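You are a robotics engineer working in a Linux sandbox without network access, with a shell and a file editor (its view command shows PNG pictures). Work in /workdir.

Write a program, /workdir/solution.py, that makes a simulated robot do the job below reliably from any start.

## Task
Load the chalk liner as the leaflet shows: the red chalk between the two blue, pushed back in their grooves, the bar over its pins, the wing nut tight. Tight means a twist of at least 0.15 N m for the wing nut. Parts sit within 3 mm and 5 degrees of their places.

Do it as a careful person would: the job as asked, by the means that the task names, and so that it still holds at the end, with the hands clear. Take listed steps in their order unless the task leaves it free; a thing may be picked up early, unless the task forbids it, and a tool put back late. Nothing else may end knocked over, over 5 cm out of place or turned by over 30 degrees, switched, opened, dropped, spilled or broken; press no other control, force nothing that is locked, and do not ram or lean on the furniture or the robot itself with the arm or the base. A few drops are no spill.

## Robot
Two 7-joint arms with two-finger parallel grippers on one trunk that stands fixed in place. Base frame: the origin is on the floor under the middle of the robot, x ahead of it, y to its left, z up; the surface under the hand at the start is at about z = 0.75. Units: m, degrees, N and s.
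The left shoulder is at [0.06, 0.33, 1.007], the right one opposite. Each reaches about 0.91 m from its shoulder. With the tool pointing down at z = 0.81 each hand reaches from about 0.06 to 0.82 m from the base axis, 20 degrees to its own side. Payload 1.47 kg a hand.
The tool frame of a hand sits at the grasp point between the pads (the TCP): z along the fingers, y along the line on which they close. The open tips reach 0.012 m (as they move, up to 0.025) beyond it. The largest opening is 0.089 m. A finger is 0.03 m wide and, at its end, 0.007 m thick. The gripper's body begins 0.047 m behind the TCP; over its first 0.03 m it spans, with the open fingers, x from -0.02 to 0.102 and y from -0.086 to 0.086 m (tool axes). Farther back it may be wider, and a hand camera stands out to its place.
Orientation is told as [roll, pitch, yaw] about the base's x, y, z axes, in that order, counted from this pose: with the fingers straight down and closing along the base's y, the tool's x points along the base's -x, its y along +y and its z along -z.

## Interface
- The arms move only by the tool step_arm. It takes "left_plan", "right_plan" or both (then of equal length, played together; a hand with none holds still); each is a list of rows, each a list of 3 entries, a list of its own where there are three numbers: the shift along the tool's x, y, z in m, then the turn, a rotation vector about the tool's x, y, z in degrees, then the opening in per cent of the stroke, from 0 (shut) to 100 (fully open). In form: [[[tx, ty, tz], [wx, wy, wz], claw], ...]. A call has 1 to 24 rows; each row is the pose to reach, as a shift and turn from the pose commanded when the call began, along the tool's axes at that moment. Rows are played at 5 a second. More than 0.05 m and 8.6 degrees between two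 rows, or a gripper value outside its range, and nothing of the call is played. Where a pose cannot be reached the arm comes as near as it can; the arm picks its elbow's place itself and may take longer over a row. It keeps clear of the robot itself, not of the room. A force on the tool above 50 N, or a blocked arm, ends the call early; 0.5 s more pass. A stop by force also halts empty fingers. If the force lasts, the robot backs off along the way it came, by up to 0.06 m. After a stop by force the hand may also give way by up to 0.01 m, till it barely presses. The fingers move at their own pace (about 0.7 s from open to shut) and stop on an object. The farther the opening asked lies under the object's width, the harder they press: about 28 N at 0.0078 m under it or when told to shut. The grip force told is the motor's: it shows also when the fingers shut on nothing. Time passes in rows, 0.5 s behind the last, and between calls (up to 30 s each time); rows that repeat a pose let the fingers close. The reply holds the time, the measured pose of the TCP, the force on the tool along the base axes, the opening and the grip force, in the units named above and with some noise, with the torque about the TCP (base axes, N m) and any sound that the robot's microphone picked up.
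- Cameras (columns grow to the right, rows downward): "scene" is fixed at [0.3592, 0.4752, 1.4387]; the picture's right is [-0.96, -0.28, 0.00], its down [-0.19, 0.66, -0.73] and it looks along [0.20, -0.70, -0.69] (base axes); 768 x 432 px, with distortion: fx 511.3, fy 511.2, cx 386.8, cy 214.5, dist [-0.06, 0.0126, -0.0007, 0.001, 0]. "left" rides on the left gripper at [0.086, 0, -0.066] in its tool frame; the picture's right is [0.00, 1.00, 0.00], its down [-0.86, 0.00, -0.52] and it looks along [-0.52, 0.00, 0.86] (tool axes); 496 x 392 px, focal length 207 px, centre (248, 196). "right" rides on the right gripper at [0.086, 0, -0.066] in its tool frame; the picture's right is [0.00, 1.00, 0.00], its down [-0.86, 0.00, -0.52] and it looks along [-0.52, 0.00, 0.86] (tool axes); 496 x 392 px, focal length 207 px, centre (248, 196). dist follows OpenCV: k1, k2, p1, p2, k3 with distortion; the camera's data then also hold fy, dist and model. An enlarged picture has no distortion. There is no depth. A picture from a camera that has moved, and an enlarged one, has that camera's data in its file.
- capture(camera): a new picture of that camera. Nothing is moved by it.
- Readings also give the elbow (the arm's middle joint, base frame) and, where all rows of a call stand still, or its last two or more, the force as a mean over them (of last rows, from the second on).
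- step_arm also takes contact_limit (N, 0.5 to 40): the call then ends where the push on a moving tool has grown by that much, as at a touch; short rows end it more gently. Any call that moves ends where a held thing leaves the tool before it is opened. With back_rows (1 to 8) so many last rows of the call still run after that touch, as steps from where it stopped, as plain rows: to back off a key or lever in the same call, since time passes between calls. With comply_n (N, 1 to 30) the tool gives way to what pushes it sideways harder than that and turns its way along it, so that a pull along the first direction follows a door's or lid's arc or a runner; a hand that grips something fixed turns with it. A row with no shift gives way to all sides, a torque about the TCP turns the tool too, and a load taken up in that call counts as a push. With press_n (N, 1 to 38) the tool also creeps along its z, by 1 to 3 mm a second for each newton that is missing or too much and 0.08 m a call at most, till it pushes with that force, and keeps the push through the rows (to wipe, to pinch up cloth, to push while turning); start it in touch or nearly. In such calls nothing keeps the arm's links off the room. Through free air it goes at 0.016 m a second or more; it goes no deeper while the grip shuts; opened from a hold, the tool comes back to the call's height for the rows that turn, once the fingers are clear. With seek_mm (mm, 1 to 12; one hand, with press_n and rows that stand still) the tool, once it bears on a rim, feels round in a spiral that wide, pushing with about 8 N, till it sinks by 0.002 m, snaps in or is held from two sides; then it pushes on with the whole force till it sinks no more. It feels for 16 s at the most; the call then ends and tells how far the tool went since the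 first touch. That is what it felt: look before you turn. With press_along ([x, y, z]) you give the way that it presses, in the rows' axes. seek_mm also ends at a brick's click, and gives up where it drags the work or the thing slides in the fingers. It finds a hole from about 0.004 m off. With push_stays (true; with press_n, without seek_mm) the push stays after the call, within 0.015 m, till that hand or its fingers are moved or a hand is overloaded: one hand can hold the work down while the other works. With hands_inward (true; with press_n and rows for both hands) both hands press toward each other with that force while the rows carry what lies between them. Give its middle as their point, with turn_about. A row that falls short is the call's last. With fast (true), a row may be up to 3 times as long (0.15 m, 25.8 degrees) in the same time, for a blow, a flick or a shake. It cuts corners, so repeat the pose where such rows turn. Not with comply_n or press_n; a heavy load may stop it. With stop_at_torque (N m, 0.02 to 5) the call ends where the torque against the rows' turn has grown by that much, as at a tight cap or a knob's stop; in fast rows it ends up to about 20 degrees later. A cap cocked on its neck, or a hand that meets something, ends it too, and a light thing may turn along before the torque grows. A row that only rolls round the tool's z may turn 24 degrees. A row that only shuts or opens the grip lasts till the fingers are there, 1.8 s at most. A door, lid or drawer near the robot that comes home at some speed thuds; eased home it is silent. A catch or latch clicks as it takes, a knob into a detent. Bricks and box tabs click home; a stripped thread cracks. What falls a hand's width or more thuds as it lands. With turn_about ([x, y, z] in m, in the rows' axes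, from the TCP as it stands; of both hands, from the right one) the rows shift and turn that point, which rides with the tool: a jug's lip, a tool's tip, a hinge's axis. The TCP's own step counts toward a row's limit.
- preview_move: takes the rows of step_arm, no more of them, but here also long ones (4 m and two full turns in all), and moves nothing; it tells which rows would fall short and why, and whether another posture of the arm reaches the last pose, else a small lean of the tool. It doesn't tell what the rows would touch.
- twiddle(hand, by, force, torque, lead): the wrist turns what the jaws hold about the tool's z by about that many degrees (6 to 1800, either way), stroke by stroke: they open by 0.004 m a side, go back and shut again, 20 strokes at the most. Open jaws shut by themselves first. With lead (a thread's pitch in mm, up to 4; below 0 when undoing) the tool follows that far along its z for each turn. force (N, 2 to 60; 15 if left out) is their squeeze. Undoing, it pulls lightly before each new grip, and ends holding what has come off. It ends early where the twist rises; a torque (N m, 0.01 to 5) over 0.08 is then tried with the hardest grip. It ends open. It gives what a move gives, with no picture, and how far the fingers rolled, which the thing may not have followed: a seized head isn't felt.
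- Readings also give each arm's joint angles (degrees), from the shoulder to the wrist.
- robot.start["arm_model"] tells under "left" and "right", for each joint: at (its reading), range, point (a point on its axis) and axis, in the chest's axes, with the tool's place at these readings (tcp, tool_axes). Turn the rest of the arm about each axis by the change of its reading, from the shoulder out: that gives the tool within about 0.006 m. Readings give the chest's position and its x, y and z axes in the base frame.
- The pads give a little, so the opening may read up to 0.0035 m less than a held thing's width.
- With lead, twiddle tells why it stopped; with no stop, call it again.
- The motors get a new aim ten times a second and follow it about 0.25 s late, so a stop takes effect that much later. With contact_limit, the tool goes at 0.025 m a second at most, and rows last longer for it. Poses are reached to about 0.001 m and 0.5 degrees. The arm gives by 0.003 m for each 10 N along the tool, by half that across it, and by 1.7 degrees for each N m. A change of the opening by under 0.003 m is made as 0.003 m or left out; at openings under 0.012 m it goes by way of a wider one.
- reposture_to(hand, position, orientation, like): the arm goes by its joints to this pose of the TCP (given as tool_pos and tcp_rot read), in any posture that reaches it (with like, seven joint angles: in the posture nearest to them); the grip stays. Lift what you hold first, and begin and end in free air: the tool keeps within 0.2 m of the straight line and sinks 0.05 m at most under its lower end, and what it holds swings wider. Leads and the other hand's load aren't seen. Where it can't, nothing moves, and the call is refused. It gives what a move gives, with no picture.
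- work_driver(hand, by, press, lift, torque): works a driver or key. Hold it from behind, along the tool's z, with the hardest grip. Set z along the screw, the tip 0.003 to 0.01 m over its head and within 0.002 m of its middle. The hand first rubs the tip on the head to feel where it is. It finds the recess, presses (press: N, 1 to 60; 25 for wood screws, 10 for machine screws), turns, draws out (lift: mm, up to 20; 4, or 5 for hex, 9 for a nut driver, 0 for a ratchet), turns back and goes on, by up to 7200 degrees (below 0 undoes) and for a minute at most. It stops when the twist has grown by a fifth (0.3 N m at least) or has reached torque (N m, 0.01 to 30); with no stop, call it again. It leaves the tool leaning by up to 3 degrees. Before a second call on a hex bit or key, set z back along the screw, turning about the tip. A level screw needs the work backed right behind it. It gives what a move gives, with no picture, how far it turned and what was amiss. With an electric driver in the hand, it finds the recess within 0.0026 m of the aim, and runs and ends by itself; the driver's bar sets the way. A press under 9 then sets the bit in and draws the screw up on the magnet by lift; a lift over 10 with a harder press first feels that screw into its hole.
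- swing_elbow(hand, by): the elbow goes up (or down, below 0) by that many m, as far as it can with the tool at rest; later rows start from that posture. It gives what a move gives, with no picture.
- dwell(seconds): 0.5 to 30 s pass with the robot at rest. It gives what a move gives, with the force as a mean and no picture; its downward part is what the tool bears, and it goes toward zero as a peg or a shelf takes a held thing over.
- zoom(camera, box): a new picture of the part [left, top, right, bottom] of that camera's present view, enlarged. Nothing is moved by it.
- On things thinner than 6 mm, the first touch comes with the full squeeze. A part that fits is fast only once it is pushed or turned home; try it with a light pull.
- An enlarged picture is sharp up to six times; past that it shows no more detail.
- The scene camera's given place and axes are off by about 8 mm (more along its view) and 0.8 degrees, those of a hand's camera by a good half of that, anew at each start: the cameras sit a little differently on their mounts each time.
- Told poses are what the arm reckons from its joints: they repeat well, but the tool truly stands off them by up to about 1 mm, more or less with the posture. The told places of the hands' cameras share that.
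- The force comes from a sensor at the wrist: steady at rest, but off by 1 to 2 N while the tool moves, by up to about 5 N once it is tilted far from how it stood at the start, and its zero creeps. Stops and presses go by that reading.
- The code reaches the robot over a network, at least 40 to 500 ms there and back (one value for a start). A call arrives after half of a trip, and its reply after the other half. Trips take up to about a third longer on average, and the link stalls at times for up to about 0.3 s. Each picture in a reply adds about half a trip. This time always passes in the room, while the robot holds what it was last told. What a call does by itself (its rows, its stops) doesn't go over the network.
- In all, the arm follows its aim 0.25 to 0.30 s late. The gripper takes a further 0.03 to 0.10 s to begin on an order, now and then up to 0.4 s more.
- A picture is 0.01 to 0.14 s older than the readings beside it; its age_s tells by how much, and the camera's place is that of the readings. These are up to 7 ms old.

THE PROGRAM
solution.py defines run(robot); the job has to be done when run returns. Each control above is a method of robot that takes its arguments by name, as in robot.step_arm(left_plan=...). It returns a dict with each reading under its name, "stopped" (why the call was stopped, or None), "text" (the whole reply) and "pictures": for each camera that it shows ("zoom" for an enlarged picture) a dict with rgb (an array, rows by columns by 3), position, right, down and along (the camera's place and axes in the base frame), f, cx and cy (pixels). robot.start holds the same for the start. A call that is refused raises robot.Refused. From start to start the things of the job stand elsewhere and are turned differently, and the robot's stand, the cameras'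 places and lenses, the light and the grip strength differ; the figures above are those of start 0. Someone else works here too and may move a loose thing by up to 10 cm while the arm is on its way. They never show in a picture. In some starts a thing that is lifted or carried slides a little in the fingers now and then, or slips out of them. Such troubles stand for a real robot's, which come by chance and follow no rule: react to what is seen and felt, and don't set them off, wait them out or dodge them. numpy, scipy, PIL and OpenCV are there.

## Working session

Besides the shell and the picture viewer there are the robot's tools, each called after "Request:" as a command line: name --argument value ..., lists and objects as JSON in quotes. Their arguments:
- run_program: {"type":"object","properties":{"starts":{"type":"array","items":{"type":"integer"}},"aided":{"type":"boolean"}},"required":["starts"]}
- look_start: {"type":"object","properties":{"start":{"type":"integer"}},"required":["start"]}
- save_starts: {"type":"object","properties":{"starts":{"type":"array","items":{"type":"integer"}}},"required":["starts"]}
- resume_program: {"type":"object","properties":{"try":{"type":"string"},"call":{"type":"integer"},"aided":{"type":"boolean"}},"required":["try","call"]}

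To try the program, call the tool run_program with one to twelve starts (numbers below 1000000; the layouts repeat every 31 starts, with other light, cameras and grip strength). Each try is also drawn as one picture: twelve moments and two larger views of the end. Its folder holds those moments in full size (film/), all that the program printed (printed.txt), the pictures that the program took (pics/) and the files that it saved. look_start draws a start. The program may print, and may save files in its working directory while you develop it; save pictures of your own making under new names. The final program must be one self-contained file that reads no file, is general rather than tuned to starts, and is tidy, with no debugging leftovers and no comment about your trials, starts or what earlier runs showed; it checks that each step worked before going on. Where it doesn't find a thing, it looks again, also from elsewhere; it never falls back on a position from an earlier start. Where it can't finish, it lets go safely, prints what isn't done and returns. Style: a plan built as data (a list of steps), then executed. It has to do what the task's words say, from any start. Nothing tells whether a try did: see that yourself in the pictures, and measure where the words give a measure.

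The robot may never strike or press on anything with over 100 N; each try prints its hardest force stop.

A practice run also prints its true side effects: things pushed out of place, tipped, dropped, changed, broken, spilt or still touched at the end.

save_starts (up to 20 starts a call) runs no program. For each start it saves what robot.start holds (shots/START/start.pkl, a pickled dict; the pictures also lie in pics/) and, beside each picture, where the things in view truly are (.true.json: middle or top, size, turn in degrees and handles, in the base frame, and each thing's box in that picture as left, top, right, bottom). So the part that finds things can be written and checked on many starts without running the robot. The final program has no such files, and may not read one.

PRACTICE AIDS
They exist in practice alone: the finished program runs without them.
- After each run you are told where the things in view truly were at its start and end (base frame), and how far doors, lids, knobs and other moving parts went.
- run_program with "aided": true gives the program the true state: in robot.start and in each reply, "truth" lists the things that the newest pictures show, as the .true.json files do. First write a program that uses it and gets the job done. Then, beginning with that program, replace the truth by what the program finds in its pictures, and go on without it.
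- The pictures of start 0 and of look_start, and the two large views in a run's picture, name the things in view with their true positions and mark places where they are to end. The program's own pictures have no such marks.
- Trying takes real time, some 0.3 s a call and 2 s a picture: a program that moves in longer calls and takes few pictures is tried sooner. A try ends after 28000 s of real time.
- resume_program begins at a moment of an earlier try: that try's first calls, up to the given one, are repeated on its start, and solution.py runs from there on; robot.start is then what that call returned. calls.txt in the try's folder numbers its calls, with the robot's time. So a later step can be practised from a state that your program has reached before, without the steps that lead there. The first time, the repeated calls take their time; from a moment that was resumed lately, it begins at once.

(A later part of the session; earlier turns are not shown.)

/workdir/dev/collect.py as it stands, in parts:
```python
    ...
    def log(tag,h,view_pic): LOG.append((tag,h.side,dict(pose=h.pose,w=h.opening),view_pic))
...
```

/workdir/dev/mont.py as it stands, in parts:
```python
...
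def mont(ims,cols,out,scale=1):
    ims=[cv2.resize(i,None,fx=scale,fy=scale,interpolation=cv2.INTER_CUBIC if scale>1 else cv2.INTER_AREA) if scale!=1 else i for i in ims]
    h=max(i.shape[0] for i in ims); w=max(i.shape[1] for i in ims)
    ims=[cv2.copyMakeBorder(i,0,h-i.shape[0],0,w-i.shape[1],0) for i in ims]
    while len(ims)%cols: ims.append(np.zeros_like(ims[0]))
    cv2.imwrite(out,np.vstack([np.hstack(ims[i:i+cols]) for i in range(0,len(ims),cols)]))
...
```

```bash
cd /workdir; ls; ls dev dev/src runs; wc -l dev/src/*; cat dev/src/a_geom.py
```

```text
dev
pics
runs
shots
solution.py
start0
tools_sum.py
dev:
base.py
collect.py
m_l.npy
m_r.npy
mont.py
mot0.py
orth.py
src
tri.py
tri2.py
vis0.py

dev/src:
a_geom.py
b_hand.py
c_view.py

runs:
003_start0
004_start0
005_start0
006_start0
007_start0
008_start0
009_start0
010_start0
011_start0
012_start0
013_start27
013_start6
013_start9
  239 dev/src/a_geom.py
  122 dev/src/b_hand.py
  245 dev/src/c_view.py
  606 total
"""Load the chalk liner: three chalks into their grooves, the bar over its pins, the wing nut tight.

The job is a list of steps (PLAN, at the end of this file).  Each step is a loop of look, act and
look again, so a part that was moved, slid in the fingers or fell is found anew and fetched.
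Things are found by fitting the edges of their shapes to the hand cameras' pictures.
Units are metres, degrees and newtons; a pose is a 4 x 4 matrix in the base frame.
"""
from collections import namedtuple
from itertools import product

import cv2
import numpy as np
from numpy.linalg import inv, norm
from scipy.ndimage import gaussian_filter1d
from scipy.optimize import least_squares
from scipy.spatial import ConvexHull
from scipy.spatial.transform import Rotation

MM = 0.001
X, Y, Z = np.eye(3)


class Setback(Exception):
    """An action did not work out; the step it belongs to looks again and starts over."""


# ---------------------------------------------------------------------------------- poses

def rot(vector):
    return Rotation.from_rotvec(np.asarray(vector, float), degrees=True).as_matrix()


def rotvec(matrix):
    return Rotation.from_matrix(matrix[:3, :3]).as_rotvec(degrees=True)


def frame(place=(0, 0, 0), axes=np.eye(3)):
    pose = np.eye(4)
    pose[:3, :3], pose[:3, 3] = axes, place
    return pose


def shift(x=0.0, y=0.0, z=0.0):
    return frame((x, y, z))


def turn(x=0.0, y=0.0, z=0.0):
    return frame(axes=rot((x, y, z)))


def apply(pose, points):
    return np.asarray(points) @ pose[:3, :3].T + pose[:3, 3]


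def unit(vector):
    return vector / (norm(vector, axis=-1, keepdims=True) + 1e-12)


def wrap(angle, period=360.0):
    return (angle + period / 2) % period - period / 2


def azimuth(vector):
    return float(np.degrees(np.arctan2(vector[1], vector[0])))


def angle_between(a, b):
    return float(np.degrees(np.arctan2(norm(np.cross(a, b)), a @ b)))


def swing(a, b):
    """The shortest turn (a rotation vector) from direction a to direction b."""
    return unit(np.cross(a, b)) * angle_between(a, b)


def raised(pose, height):
    return shift(z=height) @ pose


DOWN = turn(y=180)      # the tool with its fingers straight down, closing along y


def tool_pose(place, yaw):
    return frame(place) @ turn(z=yaw) @ DOWN


# --------------------------------------------------------------------------------- shapes

def box(xs, ys, zs):
    return np.array(list(product(xs, ys, zs)), float)


def prism(outline, zs):
    return np.array([(x, y, z) for x, y in outline for z in zs], float)


def ring(x, y, z, radius, count=24):
    a = np.arange(count) * 2 * np.pi / count
    return np.c_[x + radius * np.cos(a), y + radius * np.sin(a), np.full(count, z)]


def lathe(x, y, *profile):
    """A round body about an upright axis, from (radius, height) pairs."""
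    return np.vstack([ring(x, y, z, radius) for radius, z in profile])


def mirrored(outline):
    return list(outline) + [(-x, y) for x, y in outline]


class Shape:
    """A union of convex solids, each given by its corners in mm, with points along its edges.

    holes are (x, y, z, radius) of round openings in a face that looks along +z (or along -z
    where the radius is negative).
    """

    def __init__(self, solids, spacing=2.0, holes=()):
        self.corners = [np.asarray(solid, float) * MM for solid in solids]
        hulls = [ConvexHull(corners) for corners in self.corners]
        self.planes = [np.unique(hull.equations.round(7), axis=0) for hull in hulls]
        rows = [row for hull in hulls for row in self._edge_points(hull, spacing * MM)]
        for x, y, z, radius in holes:
            rim = ring(0, 0, 0, 1.0, 20)
            rows += [np.r_[(np.array([x, y, z]) + abs(radius) * r) * MM, np.cross(Z, r),
                           np.sign(radius) * Z, np.sign(radius) * Z, 1] for r in rim]
        rows = np.array(rows)
        at, one, other = rows[:, 0:3], rows[:, 6:9], rows[:, 9:12]
        aside = 0.2 * MM * (one - other)
        seam = (self.distance(at + aside) < -1e-5) | (self.distance(at - aside) < -1e-5)
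        rows = rows[~seam & (self.distance(at) > -1e-5)]
        self.at, self.along, self.one, self.other = np.split(rows[:, :12], 4, axis=1)
        self.sharp = rows[:, 12] > 0

    @staticmethod
    def _edge_points(hull, spacing):
        """Rows of: a point, the edge's direction, the two faces' normals, whether it is sharp."""
        for face, neighbours in enumerate(hull.neighbors):
            for k, neighbour in enumerate(neighbours):
                one, other = hull.equations[face, :3], hull.equations[neighbour, :3]
                if neighbour < face or one @ other > 0.9999:
                    continue
                a, b = hull.points[np.delete(hull.simplices[face], k)]
                count = max(1, round(norm(b - a) / spacing))
                for t in (np.arange(count) + 0.5) / count:
                    yield np.r_[a + (b - a) * t, unit(b - a), one, other, one @ other < 0.8]

    def distance(self, points):
        """A lower bound on each point's distance from the shape, negative inside."""
        return np.min([(points @ p[:, :3].T + p[:, 3]).max(axis=1) for p in self.planes], axis=0)

    def hides(self, eye, points):
        """Which of the points lie behind the shape as seen from eye."""
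        hidden = np.zeros(len(points), bool)
        for p in self.planes:
            start = p[:, :3] @ eye + p[:, 3] + 0.1 * MM
            rate = (points - eye) @ p[:, :3].T
            t = -start / np.where(np.abs(rate) < 1e-12, 1e-12, rate)
            enters = np.where(rate < 0, t, 0.0).max(axis=1)
            hidden |= enters < np.where(rate >= 0, t, 1.0).min(axis=1).clip(max=1.0)
        return hidden

    def edges_seen(self, eye):
        """Indices of the edge points that face eye, and which of them lie on an outline."""
        one = ((eye - self.at) * self.one).sum(axis=1) > 0
        other = ((eye - self.at) * self.other).sum(axis=1) > 0
        index = np.nonzero((one != other) | (self.sharp & one))[0]
        index = index[~self.hides(eye, self.at[index])]
        return index, (one != other)[index]


# The board's frame: the middle of the mat on the board's top, x toward the rim and the leaflet.
BOARD_THICKNESS = 12 * MM
MAT_HALF, MAT_TOP = np.array([65, 120]) * MM, 1 * MM
MAT = Shape([box((-65, 65), (-120, 120), (0.4, 1))], spacing=6)
BOARD = Shape(
    [box((-90, 130), (-275, 265), (-12, 0)), box((122, 130), (-275, 265), (0, 16)),
     box((-65, 65), (-120, 120), (0, 1))]
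    + [box((-64, 66), (y - 4, y + 4), (0, 8)) for y in (-235, -185)]
    + [box((x + side * 6, x + side * 8.5), (y - 4, y + 4), (8, 12))
       for x, y, side in product((-44, 1, 46), (-235, -185), (-1, 1))]
    + [box((x - 4, x + 4), (165, 225), (0, 8)) for x in (-35, 25)], spacing=8)
SURROUNDINGS = Shape(
    [box((-900, 900), (-900, 900), (-100, -12)),
     [(x, y, z) for x, z in ((135, -12), (330, 255), (330, -12)) for y in (-290, 290)]], spacing=500)

# The holder's frame: under the middle of its head's rear edge, y along the handle.
HOLDER_TOP, GROOVE_FLOOR, GROOVE_END, GROOVE_PITCH = 16 * MM, 10 * MM, -22 * MM, 35 * MM
STUD_Y, STUD_TOP, PIN_TOP = -13 * MM, 36 * MM, 31.5 * MM
HOLDER = Shape(
    [box((-50, 50), (-70, 0), (0, 10)), box((-50, 50), (-22, 0), (10, 16)),
     box((-48, 48), (-5, 0), (16, 20))]
    + [box(xs, (-70, -22), (10, 16)) for xs in ((-50, -40.3), (-29.7, -5.3), (5.3, 29.7), (40.3, 50))]
    + [prism(mirrored(outline), (0, 15)) for outline in (
        [(50, 0), (14, 7)], [(13, 7), (11.5, 38)],
        [(11.5, 38), (14.3, 90), (13.4, 96), (10.5, 101), (5.5, 104)])]
    + [lathe(x, -13, (2.5, 16), (2.5, 30.5), (1.6, 31.5)) for x in (-35, 35)]
    + [lathe(0, -13, (3, 16), (3, 35), (2.1, 36))], holes=[(0, 92, 16, 2.8)])

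# A chalk's frame: its middle, x along it.
CHALK_HALF, CHALK_RADIUS = 40 * MM, 5 * MM
CHALK = Shape([lathe(0, 0, (4.4, -40), (5, -39.3), (5, 39.3), (4.4, 40))[:, ::-1]])

# The bar's frame: its middle, x along it, the holes toward +y.
BAR_HALF, BAR_HOLES_Y = np.array([50, 22.5, 4]) * MM, 9.5 * MM
BAR = Shape([box((-50, 50), (-22.5, 22.5), (-4, 4))],
            holes=[(x, 9.5, 4, radius) for x, radius in ((-35, 3.1), (0, 3.6), (35, 3.1))])

# The nut's frame: the middle of its foot, z along its bore, x from wing to wing.
NUT_HUB, NUT_HEIGHT, NUT_RADIUS, WING_TIP = 9 * MM, 17.5 * MM, 6 * MM, np.array([17.4, 0, 10.5]) * MM
WING = [(5.2, 1.8), (11.3, 3.3), (17.4, 10.3), (16.8, 15.6), (15.2, 17.3), (11.6, 17.3), (4.6, 8.6)]
NUT = Shape([lathe(0, 0, (6.5, 0), (5.2, 9))]
            + [[(side * r, y, z) for r, z in WING for y in (-1.4, 1.4)] for side in (-1, 1)],
            spacing=1.0, holes=[(0, 0, 9, 3.2), (0, 0, 0, -3.2)])

# Where the parts belong, in the holder's frame.
CHALK_SEATS = [shift(x, GROOVE_END - CHALK_HALF, GROOVE_FLOOR + CHALK_RADIUS) @ turn(z=90)
               for x in (-GROOVE_PITCH, 0, GROOVE_PITCH)]
BAR_SEAT = shift(0, STUD_Y - BAR_HOLES_Y, GROOVE_FLOOR + 2 * CHALK_RADIUS + BAR_HALF[2])
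NUT_SEAT = shift(0, STUD_Y, BAR_SEAT[2, 3] + BAR_HALF[2])

# The gripper, in the tool's frame.
STROKE, FINGER_HALF = 88.8 * MM, 15.5 * MM
CAMERA = frame((0.0863, 0, -0.0665), rot((0, -31.15, 0)) @ rot((0, 0, 90)))


def tip_reach(opening):
    """How far the fingertips stand beyond the TCP; they swing on an arc as they open."""
    return float(np.interp(opening, np.array([0, 10, 20, 35, 50, 70, 89]) * MM,
                           np.array([24.2, 24.8, 24.9, 24.3, 22.7, 18.5, 13]) * MM))


def finger_boxes(opening):
    """The fingers and their links as boxes in mm."""
    gap, tip, half = opening / 2 / MM, tip_reach(opening) / MM, FINGER_HALF / MM
    return [box((-width, width), (side * (gap + inner), side * (gap + outer)), (tip - back, tip - front))
            for side in (-1, 1)
            for width, inner, outer, front, back in ((half, 0, 7.5, 0, 62), (half, 0, 14, 17, 62),
                                                     (18, 0, 22, 40, 72), (18, -4, 34, 55, 85))]
```

```bash
cd /workdir; cat dev/src/b_hand.py dev/src/c_view.py dev/collect.py
```

```text
# --------------------------------------------------------------------------------- motion

class Hand:
    """One arm: its last readings, moves to poses in the base frame, and its camera."""

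    def __init__(self, robot, side):
        self.robot, self.side = robot, side
        self.sense = 1 if side == "right" else -1
        model = robot.start["arm_model"][side]
        points = np.array(model["point"])
        self.shoulder = points[0] + robot.start["chest position"]
        self.length = norm(points[3] - points[1]) + norm(points[4] - points[3])
        wrist = np.array(model["tool_axes"]) @ (np.array(model["tcp"]) - points[5])
        self.wrist_aside, self.wrist_back = norm(wrist[:2]), wrist[2]
        self.mount = None           # the camera's true pose in its told frame, once calibrated
        self.read(robot.start)
        self.asked = min(self.opening, STROKE)

    def read(self, reply):
        def reading(name):
            return reply[f"{self.side}_{name}"]
        axes = Rotation.from_euler("xyz", reading("tcp_rot"), degrees=True).as_matrix()
        self.pose = frame(reading("tool_pos"), axes) @ DOWN
        self.force = np.array(reply.get(f"{self.side}_mean force", reading("contact_force")))
        self.moment = np.array(reading("moment"))
        self.opening, self.squeeze = reading("width"), reading("gripper_force")
        self.wrist = self.sense * reading("joint angles")[6]
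        self.stopped = reply["stopped"]

    @property
    def place(self):
        return self.pose[:3, 3]

    def spare_reach(self, pose):
        """How much farther the arm could stretch at this pose of the tool."""
        way = pose[:3, :3].T @ (pose[:3, 3] - self.shoulder) - self.wrist_back * Z
        return self.length - np.hypot(norm(way[:2]) - self.wrist_aside, way[2])

    def wrist_at(self, pose):
        """Roughly the last joint's angle at this pose; it grows with a turn about the tool's z."""
        return -azimuth(pose[:3, :3].T @ (pose[:3, 3] - self.shoulder))

    def play(self, rows, **options):
        """Plays rows of (shift, turn) in the tool's axes; tells why it stopped early, if it did."""
        claw = float(np.clip(100 * self.asked / STROKE, 0, 100))
        plan = [[[float(v) for v in way], [float(v) for v in angle], claw] for way, angle in rows]
        try:
            self.read(self.robot.step_arm(**{f"{self.side}_plan": plan}, **options))
        except self.robot.Refused as refusal:
            raise Setback(f"a move was refused: {refusal}") from refusal
        return self.stopped

    def rest(self, rows=3, **options):
        return self.play([(np.zeros(3), np.zeros(3))] * rows, **options)

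    def jaws(self, opening):
        self.asked = opening
        self.rest(1)

    def spin(self, angle, step=20.0, **options):
        """Rolls the tool about its own z, which is clockwise from above when it points down."""
        count = int(np.ceil(abs(angle) / step))
        return self.play([(np.zeros(3), Z * angle * (k + 1) / count) for k in range(count)], **options)

    def move(self, goal, step=0.04, **options):
        """Goes straight to a pose, rolling the way round that keeps the wrist inside its range."""
        start, wrist = self.pose, self.wrist
        lean = swing(start[:3, 2], goal[:3, 2])
        roll = rotvec((rot(lean) @ start[:3, :3]).T @ goal[:3, :3])[2]
        way = goal[:3, 3] - start[:3, 3]

        def on_the_way(t, roll):
            return frame(start[:3, 3] + way * t, rot(lean * t) @ start[:3, :3] @ rot(Z * roll * t))

        wrist += wrap(self.wrist_at(on_the_way(1, 0)) - self.wrist_at(start))
        if abs(roll) > 10 or abs(wrist + roll) > 185:
            roll += 360 * round((self.wrist_at(goal) - wrist - roll) / 360)
        count = int(max(1, np.ceil(norm(way) / step), np.ceil(np.hypot(norm(lean), roll) / 8)))
        for part in np.array_split(np.arange(1, count + 1), int(np.ceil(count / 20))):
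            poses = [inv(self.pose) @ on_the_way(k / count, roll) for k in part]
            if self.play([(pose[:3, 3], rotvec(pose)) for pose in poses], **options):
                break
        return self.stopped

    def off(self, goal):
        """The distance and the angle between the tool and a pose."""
        return norm(goal[:3, 3] - self.place), norm(rotvec(inv(self.pose) @ goal))

    def go(self, goal, within=2 * MM, step=0.04):
        """A move through free air that has to arrive."""
        for attempt in range(3):
            if self.move(goal, step):
                raise Setback(f"the {self.side} hand was stopped: {self.stopped}")
            distance, angle = self.off(goal)
            if distance < within * (1 + attempt) and angle < 1 + attempt:
                return
        if distance > 4 * MM or angle > 3:
            raise Setback(f"the {self.side} hand falls short of its pose")

    def feel(self, goal, force, step=3 * MM):
        """Moves slowly toward a pose; tells whether something was touched on the way."""
        return bool(self.move(goal, step, contact_limit=force))

    def picture(self):
        return self._view(self.robot.capture(camera=self.side)["pictures"][self.side])

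    def close_up(self, points):
        """An enlarged picture that just holds these points."""
        whole = self.robot.start["pictures"][self.side]
        size = np.array(whole["rgb"].shape[1::-1], float)
        seen = apply(inv(self.pose @ CAMERA @ self.mount), points)
        pixels = seen[:, :2] / seen[:, 2:].clip(min=0.01) * whole["f"] + (whole["cx"], whole["cy"])
        low, high = pixels.min(axis=0).clip(0, size), pixels.max(axis=0).clip(0, size)
        half = size / 2 * np.clip(((high - low) / size).max(), 1 / 5.5, 1)
        middle = ((low + high) / 2).clip(half, size - half)
        corners = [int(round(v)) for v in (*(middle - half), *(middle + half))]
        return self._view(self.robot.zoom(camera=self.side, box=corners)["pictures"]["zoom"])

    def _view(self, picture):
        return View(picture, self.mount, self.opening)


# -------------------------------------------------------------------------------- pictures

class View:
    """A picture with its camera; for a hand camera also the tool's pose and the fingers."""

    def __init__(self, picture, mount=None, opening=None):
        self.rgb = np.asarray(picture["rgb"], np.float32)
        u, _, v = np.linalg.svd(np.c_[picture["right"], picture["down"], picture["along"]])
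        self.told = frame(picture["position"], u @ v)
        self.pose = self.told if mount is None else self.told @ mount
        self.f, self.centre = picture["f"], np.array([picture["cx"], picture["cy"]]) - 0.5
        self.tool = self.told @ inv(CAMERA)
        self.fingers = [] if opening is None else [(Shape(finger_boxes(opening), 500), self.tool)]

    @property
    def eye(self):
        return self.pose[:3, 3]

    def project(self, points):
        seen = apply(inv(self.pose), points)
        return seen[..., :2] / seen[..., 2:].clip(min=1e-3) * self.f + self.centre

    def on_level(self, pixels, height):
        """Where the rays through these pixels meet a level plane."""
        rays = np.c_[(np.atleast_2d(pixels) - self.centre) / self.f, np.ones(len(np.atleast_2d(pixels)))]
        rays = rays @ self.pose[:3, :3].T
        return self.eye + rays * ((height - self.eye[2]) / rays[:, 2:].clip(max=-1e-3))

    def inside(self, pixels, margin=1.0):
        return ((pixels >= margin) & (pixels <= np.array(self.rgb.shape[1::-1]) - 1 - margin)).all(axis=-1)

    def sees(self, points, others=()):
        """Which points are in the picture, and behind neither the fingers nor the other things."""
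        seen = self.inside(self.project(points))
        for shape, pose in [*self.fingers, *others]:
            back = inv(pose)
            seen &= ~shape.hides(apply(back, self.eye), apply(back, points))
        return seen

    def sample(self, image, pixels):
        pixels = np.asarray(pixels, np.float32)
        return cv2.remap(image, pixels[..., 0], pixels[..., 1], cv2.INTER_LINEAR,
                         borderMode=cv2.BORDER_REPLICATE)

    def from_above(self, image, corner, counts, pitch, height):
        """The image laid flat on a level plane (rows along x), and where it is known."""
        x, y = np.meshgrid(*(corner[k] + np.arange(counts[k]) * pitch for k in (0, 1)), indexing="ij")
        pixels = self.project(np.stack([x, y, np.full_like(x, height)], axis=-1))
        clear = np.ones(self.rgb.shape[:2], np.float32)
        for shape, pose in self.fingers:
            for corners in shape.corners:
                outline = self.project(apply(pose, corners)).clip(-5000, 5000).astype(np.int32)
                cv2.fillConvexPoly(clear, cv2.convexHull(outline), 0)
        return self.sample(image, pixels), self.inside(pixels) & (self.sample(clear, pixels) > 0.99)


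def ramp(value, low, high):
    return np.clip((value - low) / (high - low), 0, 1).astype(np.float32)


def tint(rgb, one, other):
    """By how much one colour channel exceeds another, whatever the brightness."""
    return (rgb[..., one] - rgb[..., other]) / (rgb[..., one] + rgb[..., other] + 20)


def green(rgb):
    return ramp(tint(rgb, 1, 0), 0.0, 0.06) * ramp(tint(rgb, 1, 2), -0.06, -0.02)


def red(rgb):
    return ramp(tint(rgb, 0, 1), 0.20, 0.30) * ramp(tint(rgb, 1, 2), 0.22, 0.14) * ramp(rgb[..., 0], 50, 80)


def blue(rgb):
    return ramp(tint(rgb, 2, 0), 0.12, 0.24) * ramp(tint(rgb, 2, 1), 0.04, 0.10)


def brass(rgb):
    return ramp(tint(rgb, 1, 2), 0.26, 0.36) * ramp(tint(rgb, 0, 1), 0.26, 0.20)


# -------------------------------------------------------------------- fitting shapes' edges

Fit = namedtuple("Fit", "pose score count")
Edges = namedtuple("Edges", "points pixels normals slope scale offsets weights")
CONTRAST = np.array([[0.33, 0.33, 0.33], [1.0, -1.0, 0.0], [0.5, 0.5, -1.0]], np.float32).T
PEAKS = 4


def find_edges(view, shape, pose, reach, others=(), colour=None):
    """Looks across each of the shape's visible edge points for edges in the picture.

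    Gives up to PEAKS offsets (m) with weights for each point, and slope: how far the point moves
    across its edge for a shift in space.  With colour, an outline has to have that colour inside.
    """
    index, outline = shape.edges_seen(apply(inv(pose), view.eye))
    points = apply(pose, shape.at[index])
    seen = view.sees(points, others)
    index, outline, points = index[seen], outline[seen], points[seen]
    if not len(index):
        return None
    pixels = view.project(points)
    scale = norm(points - view.eye, axis=1) / view.f
    tangents = unit(view.project(points + 1e-4 * shape.along[index] @ pose[:3, :3].T) - pixels)
    normals = tangents[:, ::-1] * (1, -1)
    slope = np.stack([((view.project(points + 1e-5 * axis) - pixels) * normals).sum(axis=1)
                      for axis in np.eye(3)], axis=1) * scale[:, None] / 1e-5
    outward = (shape.one[index] + shape.other[index]) @ pose[:3, :3].T
    sign = np.where((slope * outward).sum(axis=1) < 0, -1.0, 1.0)[:, None]
    normals, slope = normals * sign, slope * sign

    span = int(np.clip(reach / np.median(scale), 2, 70)) + 4
    steps = np.arange(-span, span + 0.25, 0.5)
    lines = pixels[:, None] + normals[:, None] * steps[:, None]
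    profile = np.mean([view.sample(view.rgb, lines + side * tangents[:, None]) for side in (-1, 0, 1)], axis=0)
    change = 2 * norm(gaussian_filter1d(profile, 1.8, axis=1, order=1) @ CONTRAST, axis=2)
    strength = change / (gaussian_filter1d(profile.mean(axis=2), 4, axis=1) + 20)
    strength = strength ** 2 / (strength ** 2 + 0.04 ** 2)
    if colour is not None:
        within = gaussian_filter1d(colour(profile), 1.5, axis=1)
        drop = (np.roll(within, 5, axis=1) - np.roll(within, -5, axis=1)).clip(0, 1)
        strength *= np.where(outline[:, None], 0.3 + 0.7 * drop, 1.0)
    before, after = np.roll(change, 1, axis=1), np.roll(change, -1, axis=1)
    strength *= (change > before) & (change >= after) & (np.abs(steps) < span - 2) & view.inside(lines, 2)
    exact = steps + 0.25 * (before - after) / (before + after - 2 * change).clip(max=-1e-6)
    best = np.argsort(-strength * (1 - 0.3 * np.abs(steps) / span), axis=1)[:, :PEAKS]
    return Edges(points, pixels, normals, slope, scale,
                 np.take_along_axis(exact, best, 1) * scale[:, None], np.take_along_axis(strength, best, 1))


def agreement(edges, moved, width):
    """How well each peak matches its edge point after that has moved across by so much."""
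    width = np.maximum(width, 0.8 * edges.scale)[:, None]
    return edges.weights * np.exp(-0.5 * ((moved[..., None] - edges.offsets) / width) ** 2)


def fit(views, shape, pose, slack, others=(), colour=None, axes=np.eye(3), pivot=None, rounds=3):
    """Moves a shape till its edges lie on those in the pictures.

    slack holds how far off it may be: three shifts (mm) along and three turns about the axes.
    """
    slack = np.asarray(slack, float) * np.repeat([MM, np.pi / 180], 3)
    pivot = np.vstack(shape.corners).mean(axis=0) if pivot is None else pivot
    random, total = np.random.default_rng(0), np.zeros(6)
    score, count = 0.0, 0
    for stage in range(rounds):
        centre, spread = apply(pose, pivot), 0.3 ** stage
        radius = norm(shape.at - pivot, axis=1).max()
        reach = spread * (norm(slack[:3]) + 0.7 * radius * slack[3:].max()) + 0.7 * MM
        found = [find_edges(view, shape, pose, reach, others, colour) for view in views]
        found = [edges for edges in found if edges]
        if not found:
            return Fit(pose, 0.0, 0)
        edges = Edges(*(np.concatenate(field) for field in zip(*found)))
        effect = np.c_[edges.slope @ axes, np.cross(edges.points - centre, edges.slope) @ axes] * slack
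        width = max(0.12 * reach, 0.15 * MM)
        some = Edges(*(field[::1 + len(effect) // 300] for field in edges))
        trials = np.r_[np.zeros((1, 6)), random.uniform(-spread, spread, (500, 6))]
        merit = agreement(some, trials @ effect[::1 + len(effect) // 300].T, 1.5 * width).max(axis=2).sum(axis=1)
        results = [settle(edges, effect, trial, total, width) for trial in trials[np.argsort(-merit)[:4]]]
        score, step = max(results, key=lambda result: result[0])
        total, count = total + step, len(effect)
        step = step * slack
        pose = frame(centre + axes @ step[:3], rot(np.degrees(axes @ step[3:]))) @ frame(-centre) @ pose
    return Fit(pose, score, count)


def settle(edges, effect, step, total, width):
    """Reweighted least squares from one guess; gives the mean agreement and the step."""
    for narrowing in (1.5, 1.2, 1, 1, 0.8, 0.7, 0.6, 0.6):
        match = agreement(edges, effect @ step, width * narrowing)
        best = match.argmax(axis=1)[:, None]
        weight = np.take_along_axis(match, best, 1) / np.maximum(width, edges.scale)[:, None] ** 2
        target = np.take_along_axis(edges.offsets, best, 1)[:, 0]
        step = np.linalg.solve(effect.T @ (effect * weight) + 4 * np.eye(6),
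                               (effect * weight).T @ target - 4 * total)
    return float(agreement(edges, effect @ step, max(width, 0.25 * MM)).max(axis=2).mean()), step


def best_matches(layers, draw, yaws, corner, pitch, count):
    """Slides a turned pattern over top-down layers; gives the best (score, x, y, yaw) apart."""
    best = np.full(layers[0].shape, -np.inf, np.float32)
    best_yaw = np.zeros_like(best)
    for yaw in yaws:
        score = sum(cv2.filter2D(layer, -1, pattern, borderType=cv2.BORDER_CONSTANT)
                    for layer, pattern in zip(layers, draw(yaw)))
        best_yaw[score > best] = yaw
        best = np.maximum(best, score)
    matches = []
    for _ in range(count):
        i, j = np.unravel_index(best.argmax(), best.shape)
        matches.append((float(best[i, j]), corner[0] + i * pitch, corner[1] + j * pitch, float(best_yaw[i, j])))
        cv2.circle(best, (int(j), int(i)), int(0.008 / pitch), -1e6, -1)
    return matches


def find_mat(views, height):
    """The green mat's pose, roughly: the best green rectangle of its size within reach."""
    corner, pitch, counts = (0.2, -0.6), 4 * MM, (200, 300)
    laid = [view.from_above(green(view.rgb), corner, counts, pitch, height) for view in views]
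    layer = sum((2 * image - 1) * known for image, known in laid) / np.maximum(sum(known * 1.0 for _, known in laid), 1)
    grid = np.stack(np.meshgrid(*[np.arange(-42, 43) * pitch] * 2, indexing="ij"), axis=-1)

    def draw(yaw):
        out = (np.abs(grid @ rot(Z * yaw)[:2, :2]) - MAT_HALF).max(axis=-1)
        inner, outer = (out < 0) & (out > -0.016), (out > 0) & (out < 0.016)
        return [(inner / inner.sum() - outer / outer.sum()).astype(np.float32) / 2]

    score, x, y, yaw = best_matches([layer.astype(np.float32)], draw, range(-60, 61, 4), corner, pitch, 1)[0]
    return Fit(shift(x, y, height - MAT_TOP) @ turn(z=yaw), score, 0)


def calibrate(views, board):
    """The camera's true mounting and the board's pose, from several views of the mat's edges.

    The board's height is taken as known.  Also gives the edges' median miss in pixels.
    """
    def unpack(v):
        return (frame(v[:3] * MM, rot(v[3:6] / 10)),
                frame(board[:3, 3] + np.r_[v[6:8], 0] * MM, rot(Z * v[8] / 10) @ board[:3, :3]))

    def misses(v):
        mount, pose = unpack(v)
        rows = []
        for view, (points, pixels, normals) in zip(views, marks):
            view.pose = view.told @ mount
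            rows.append(((view.project(apply(pose, points)) - pixels) * normals).sum(axis=1))
        return np.concatenate(rows + [v[:6] * 0.05])

    marks = []
    for view in views:
        own = fit([view], MAT, board, (20, 20, 12, 1.5, 1.5, 5), colour=green, rounds=4)
        edges = find_edges(view, MAT, own.pose, 1 * MM, colour=green)
        if edges is None or own.score < 0.25:
            marks.append((np.zeros((0, 3)), np.zeros((0, 2)), np.zeros((0, 2))))
            continue
        good = (edges.weights[:, 0] > 0.6) & (np.abs(edges.offsets[:, 0]) < 1.5 * edges.scale)
        pixels = edges.pixels + edges.normals * (edges.offsets[:, :1] / edges.scale[:, None])
        marks.append((apply(inv(own.pose), edges.points[good]), pixels[good], edges.normals[good]))
    if sum(len(points) > 30 for points, _, _ in marks) < 3:
        raise Setback("the mat is not seen well enough to calibrate the camera")
    result = least_squares(misses, np.zeros(9), loss="soft_l1", f_scale=0.5)
    return (*unpack(result.x), float(np.median(np.abs(misses(result.x)))))


import pickle
def run(robot):
    LOG=[]
    def log(tag,h,view_pic): LOG.append((tag,h.side,dict(pose=h.pose,w=h.opening),view_pic))
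    hands={s:Hand(robot,s) for s in ('left','right')}
    for h in hands.values():
        h.mount=np.eye(4)
        def v(pic,h=h): h.lastpic=pic; return View(pic,h.mount,h.opening)
        h._view=v
    P=robot.start['pictures']
    m=find_mat([View(P['scene']),View(P['left'],None,STROKE),View(P['right'],None,STROKE)],0.763); board=m.pose
    print('mat',m.score,board[:3,3].round(3))
    T={t['name']+str(i):t for i,t in enumerate(robot.start['truth'])}
    def park(h): h.go(tool_pose((0.36,-0.45*h.sense,1.0),-90*h.sense),within=0.01)
    def near(h,p,yaw,spare=0.015):
        p=np.array(p,float)
        while h.spare_reach(tool_pose(p,yaw))<spare: p[:2]+=0.005*unit((h.shoulder-p)[:2])
        return tool_pose(p,yaw)
    park(hands['left'])
    for side in ('right','left'):
        h=hands[side]
        c=board[:3,3]; az=azimuth(c-h.shoulder)
        g=near(h,c+[-0.02,0,0.17],az-h.sense*35)
        h.go(g,within=0.01)
        for k in range(4):
            if k: h.spin(h.sense*90)
            h.rest(2); h.picture(); log('cal%d'%k,h,h.lastpic)
        spot=apply(board,(-0.04,0.07,0))
        g=near(h,c+[-0.0,0,0.10],az-h.sense*270); h.go(g); h.rest(2); h.picture(); log('cal4',h,h.lastpic)
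        pts=apply(board,box((-0.06,0.06),(-0.08,0.03),(0,0.03))); h.close_up(pts); log('holder',h,h.lastpic)
        h.asked=0
        g=near(h,apply(board,(-0.15,0.0,0.06)),az-h.sense*180); h.go(g)
        h.feel(raised(g,-0.06),2,step=0.003); log('touch',h,None); print(side,'touch',h.place,h.wrist,h.wrist_at(h.pose))
        h.go(raised(g,0.04)); h.picture(); log('shut',h,h.lastpic)
        h.asked=0.05
        if side=='right':
            c2=apply(board,(0,-0.21,0.013)); h.go(near(h,c2+[0,-0.03,0.09],-90)); h.picture(); log('rack',h,h.lastpic)
            h.close_up(c2+box((-0.06,0.06),(-0.05,0.05),(0,))); log('rackz',h,h.lastpic)
        else:
            for name in ('clamp bar','wing nut'):
                c2=np.array([t for t in T.values() if t['name']==name][0]['centre']); r=0.06 if name[0]=='c' else 0.03
                for k,yaw in enumerate((90,180) if name[0]=='c' else (270,35)):
                    h.go(near(h,c2+[-0.02,0,0.10],yaw)); h.picture(); log(name[-3:]+str(k),h,h.lastpic)
                    h.close_up(c2+box((-r,r),(-r,r),(0,))); log(name[-3:]+str(k)+'z',h,h.lastpic)
        if side=='right': park(h)
    pickle.dump((LOG,robot.start['truth'],board),open('log.pkl','wb'))
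```

```bash
cd /workdir; cat dev/src/[a-c]_*.py dev/collect.py > solution.py; python3 -c "import solution"; cat dev/mont.py; ls shots | head -3; ls shots/0 shots/0/pics; cat shots/0/pics/*right*.true.json | head -60
```

```text
import pickle,sys,cv2,numpy as np
def mont(ims,cols,out,scale=1):
    ims=[cv2.resize(i,None,fx=scale,fy=scale,interpolation=cv2.INTER_CUBIC if scale>1 else cv2.INTER_AREA) if scale!=1 else i for i in ims]
    h=max(i.shape[0] for i in ims); w=max(i.shape[1] for i in ims)
    ims=[cv2.copyMakeBorder(i,0,h-i.shape[0],0,w-i.shape[1],0) for i in ims]
    while len(ims)%cols: ims.append(np.zeros_like(ims[0]))
    cv2.imwrite(out,np.vstack([np.hstack(ims[i:i+cols]) for i in range(0,len(ims),cols)]))
if __name__=='__main__':
    L=pickle.load(open(sys.argv[1]+'/log.pkl','rb')); D={t:p for t,s,r,p in L}
    if len(sys.argv)==2: print([(t,round(p['f'])) for t,p in D.items()]); sys.exit()
    ims=[]
    for t in sys.argv[4:]:
        rot=t.endswith('!'); t=t.rstrip('!')
        im=np.ascontiguousarray(D[t]['rgb'][::-1,::-1,::-1] if rot else D[t]['rgb'][:,:,::-1]); cv2.putText(im,t,(3,15),0,0.5,(0,255,255),1); ims.append(im)
    mont(ims,int(sys.argv[2]),'pics/a.png',float(sys.argv[3]))
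0
1
10
shots/0:
pics
start.pkl

shots/0/pics:
000_left.json
000_left.png
000_left.true.json
000_right.json
000_right.png
000_right.true.json
000_scene.json
000_scene.png
000_scene.true.json
{"time_s": 0.0, "things": [{"name": "blue chalk", "centre": [0.576, -0.285, 0.775], "size": [0.08, 0.01, 0.01], "yaw": -90.0, "tilt": 8, "foot_top_z": [0.769, 0.781], "box": [223, 208, 257, 212]}, {"name": "red chalk", "centre": [0.531, -0.285, 0.775], "size": [0.08, 0.01, 0.01], "yaw": -90.0, "tilt": 8, "foot_top_z": [0.769, 0.781], "box": [222, 191, 258, 196]}, {"name": "blue chalk", "centre": [0.621, -0.285, 0.775], "size": [0.08, 0.01, 0.01], "yaw": -90.0, "tilt": 8, "foot_top_z": [0.769, 0.781], "box": [224, 223, 257, 227]}, {"name": "clamp bar", "centre": [0.57, 0.12, 0.774], "size": [0.1, 0.045, 0.008], "yaw": 180.0, "tilt": 0, "foot_top_z": [0.77, 0.778], "box": [395, 189, 433, 226]}, {"name": "wing nut", "centre": [0.665, 0.12, 0.771], "size": [0.035, 0.012, 0.018], "yaw": -90.0, "tilt": 0, "foot_top_z": [0.762, 0.779], "box": [390, 233, 405, 240]}, {"name": "liner holder", "centre": [0.575, -0.058, 0.781], "size": [0.1, 0.175, 0.036], "yaw": 180.0, "tilt": 0, "foot_top_z": [0.763, 0.799], "box": [296, 189, 375, 228]}, {"name": "liner parts board", "centre": [0.595, -0.08, 0.764], "size": [0.54, 0.22, 0.028], "yaw": -90.0, "tilt": 0, "foot_top_z": [0.75, 0.778], "box": [210, 171, 457, 251]}]}
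```

Request:
run_program --starts '[0,14,21]' --aided true

```text
start 0: the program ran to its end; ended at 78 s after 59 calls; force stops 0; side effects: none; picture: runs/014_start0/film.png
truly, at the start (base frame, m): blue chalk middle [0.576, -0.285, 0.775], turned -90.0 degrees; red chalk middle [0.531, -0.285, 0.775], turned -90.0 degrees; blue chalk middle [0.621, -0.285, 0.775], turned -90.0 degrees; clamp bar middle [0.57, 0.12, 0.774], turned 180.0 degrees; wing nut middle [0.665, 0.12, 0.771], turned -90.0 degrees; liner holder middle [0.575, -0.058, 0.781], turned 180.0 degrees; liner parts board middle [0.595, -0.08, 0.764], turned -90.0 degrees
truly, at the end (base frame, m): blue chalk middle [0.576, -0.285, 0.775], turned -90.0 degrees; red chalk middle [0.531, -0.285, 0.775], turned -90.0 degrees; blue chalk middle [0.621, -0.285, 0.775], turned -90.0 degrees; clamp bar middle [0.57, 0.12, 0.774], turned 180.0 degrees; wing nut middle [0.665, 0.12, 0.771], turned -90.0 degrees; index card middle [0.66, 0.32, 0.751], turned -87.0 degrees; liner parts board middle [0.595, -0.08, 0.764], turned -90.0 degrees; liner holder middle [0.575, -0.058, 0.781], turned 180.0 degrees; liner leaflet middle [0.821, -0.067, 0.883], turned -90.0 degrees; rubber stamp middle [0.76, 0.33, 0.789], turned -85.0 degrees; ink pad middle [0.9, 0.33, 0.758], turned -90.0 degrees; pay envelope middle [1.018, 0.002, 0.804], turned 2.0 degrees; card box middle [1.018, 0.0, 0.792], turned -87.0 degrees
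truly, parts that move: stationery drawer slides from 0 (shut) to 270 (open) mm: 0 at the start, 0 to 0 on the way, 0 at the end; white-clipped folder cover turns from 0 (shut) to 182 (open) degrees: -0 at the start, -0 to -0 on the way, -0 at the end; manila folder cover turns from 0 (shut) to 182 (open) degrees: -0 at the start, -0 to -0 on the way, -0 at the end; navy folder cover turns from 0 (shut) to 182 (open) degrees: -0 at the start, -0 to -0 on the way, -0 at the end
mat 0.7060109376907349 [ 0.576 -0.076  0.762]
right touch [ 0.4257 -0.0763  0.7741] -36.6 8.591104782683724
left touch [ 0.4262 -0.0764  0.7748] -3.7 -9.754656753533656

start 14: the program ran to its end; ended at 111 s after 62 calls; force stops 0; side effects: none; picture: runs/014_start14/film.png
truly, at the start (base frame, m): blue chalk middle [0.726, -0.335, 0.775], turned -90.0 degrees; red chalk middle [0.681, -0.335, 0.775], turned -90.0 degrees; blue chalk middle [0.771, -0.335, 0.775], turned -90.0 degrees; clamp bar middle [0.72, 0.07, 0.774], turned -180.0 degrees; wing nut middle [0.825, 0.058, 0.768], turned 71.0 degrees
truly, at the end (base frame, m): blue chalk middle [0.726, -0.335, 0.775], turned -90.0 degrees; red chalk middle [0.681, -0.335, 0.775], turned -90.0 degrees; blue chalk middle [0.771, -0.335, 0.775], turned -90.0 degrees; clamp bar middle [0.72, 0.07, 0.774], turned -180.0 degrees; wing nut middle [0.825, 0.058, 0.768], turned 71.0 degrees; index card middle [0.81, 0.27, 0.751], turned -87.0 degrees; liner holder middle [0.725, -0.108, 0.781], turned -180.0 degrees; liner parts board middle [0.745, -0.13, 0.764], turned -90.0 degrees; rubber stamp middle [0.91, 0.28, 0.789], turned -85.0 degrees; liner leaflet middle [0.973, -0.145, 0.883], turned -89.0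 degrees; ink pad middle [1.05, 0.28, 0.758], turned -90.0 degrees
truly, parts that move: stationery drawer slides from 0 (shut) to 270 (open) mm: 0 at the start, 0 to 0 on the way, 0 at the end; white-clipped folder cover turns from 0 (shut) to 182 (open) degrees: -0 at the start, -0 to -0 on the way, -0 at the end; navy folder cover turns from 0 (shut) to 182 (open) degrees: -0 at the start, -0 to -0 on the way, -0 at the end
mat 0.7042983770370483 [ 0.724 -0.12   0.762]
right touch [ 0.574  -0.12    0.7747] 34.0 4.768040114294786
left touch [ 0.5731 -0.1202  0.7746] 5.5 -7.058561363743243

start 21: the program ran to its end; ended at 81 s after 62 calls; force stops 0; side effects: none; picture: runs/014_start21/film.png
truly, at the start (base frame, m): blue chalk middle [0.726, -0.335, 0.775], turned -90.0 degrees; red chalk middle [0.681, -0.335, 0.775], turned -90.0 degrees; blue chalk middle [0.771, -0.335, 0.775], turned -90.0 degrees; clamp bar middle [0.72, 0.07, 0.774], turned 180.0 degrees; wing nut middle [0.815, 0.07, 0.771], turned -90.0 degrees
truly, at the end (base frame, m): blue chalk middle [0.726, -0.335, 0.775], turned -90.0 degrees; red chalk middle [0.681, -0.335, 0.775], turned -90.0 degrees; blue chalk middle [0.771, -0.335, 0.775], turned -90.0 degrees; clamp bar middle [0.72, 0.07, 0.774], turned 180.0 degrees; wing nut middle [0.815, 0.07, 0.771], turned -90.0 degrees; index card middle [0.81, 0.27, 0.751], turned -87.0 degrees; liner holder middle [0.725, -0.108, 0.781], turned 180.0 degrees; liner parts board middle [0.745, -0.13, 0.764], turned -90.0 degrees; rubber stamp middle [0.91, 0.28, 0.789], turned -85.0 degrees; liner leaflet middle [0.977, -0.122, 0.883], turned -93.0 degrees; stationery drawer middle [0.514, -0.05, 0.637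], slid to 0.0 (shut 0.0, open 0.27); ink pad middle [1.05, 0.28, 0.758], turned -90.0 degrees
truly, parts that move: stationery drawer slides from 0 (shut) to 270 (open) mm: 0 at the start, 0 to 0 on the way, 0 at the end; white-clipped folder cover turns from 0 (shut) to 182 (open) degrees: -0 at the start, -0 to -0 on the way, -0 at the end; manila folder cover turns from 0 (shut) to 182 (open) degrees: -0 at the start, -0 to -0 on the way, -0 at the end; navy folder cover turns from 0 (shut) to 182 (open) degrees: -0 at the start, -0 to -0 on the way, -0 at the end
mat 0.5536949634552002 [ 0.72  -0.12   0.762]
right touch [ 0.57   -0.12    0.7743] 41.5 4.634288639922097
left touch [ 0.5697 -0.1202  0.7739] 6.3 -7.1156816466131225
```

```bash
cd /workdir; rm -f pics/a.png; python3 - <<'E'
import pickle,sys,cv2,numpy as np
sys.path.insert(0,'dev')
from mont import mont
L,T,b=pickle.load(open('runs/014_start14/log.pkl','rb'))
ims=[]
for t,s,r,p in L:
    if p is None: continue
    im=np.ascontiguousarray(p['rgb'][:,:,::-1]); cv2.putText(im,t+' '+s,(3,15),0,0.6,(0,255,255),2); ims.append(im)
print(len(ims))
mont(ims,5,'pics/a.png',0.75)
E
```

```text
24
```

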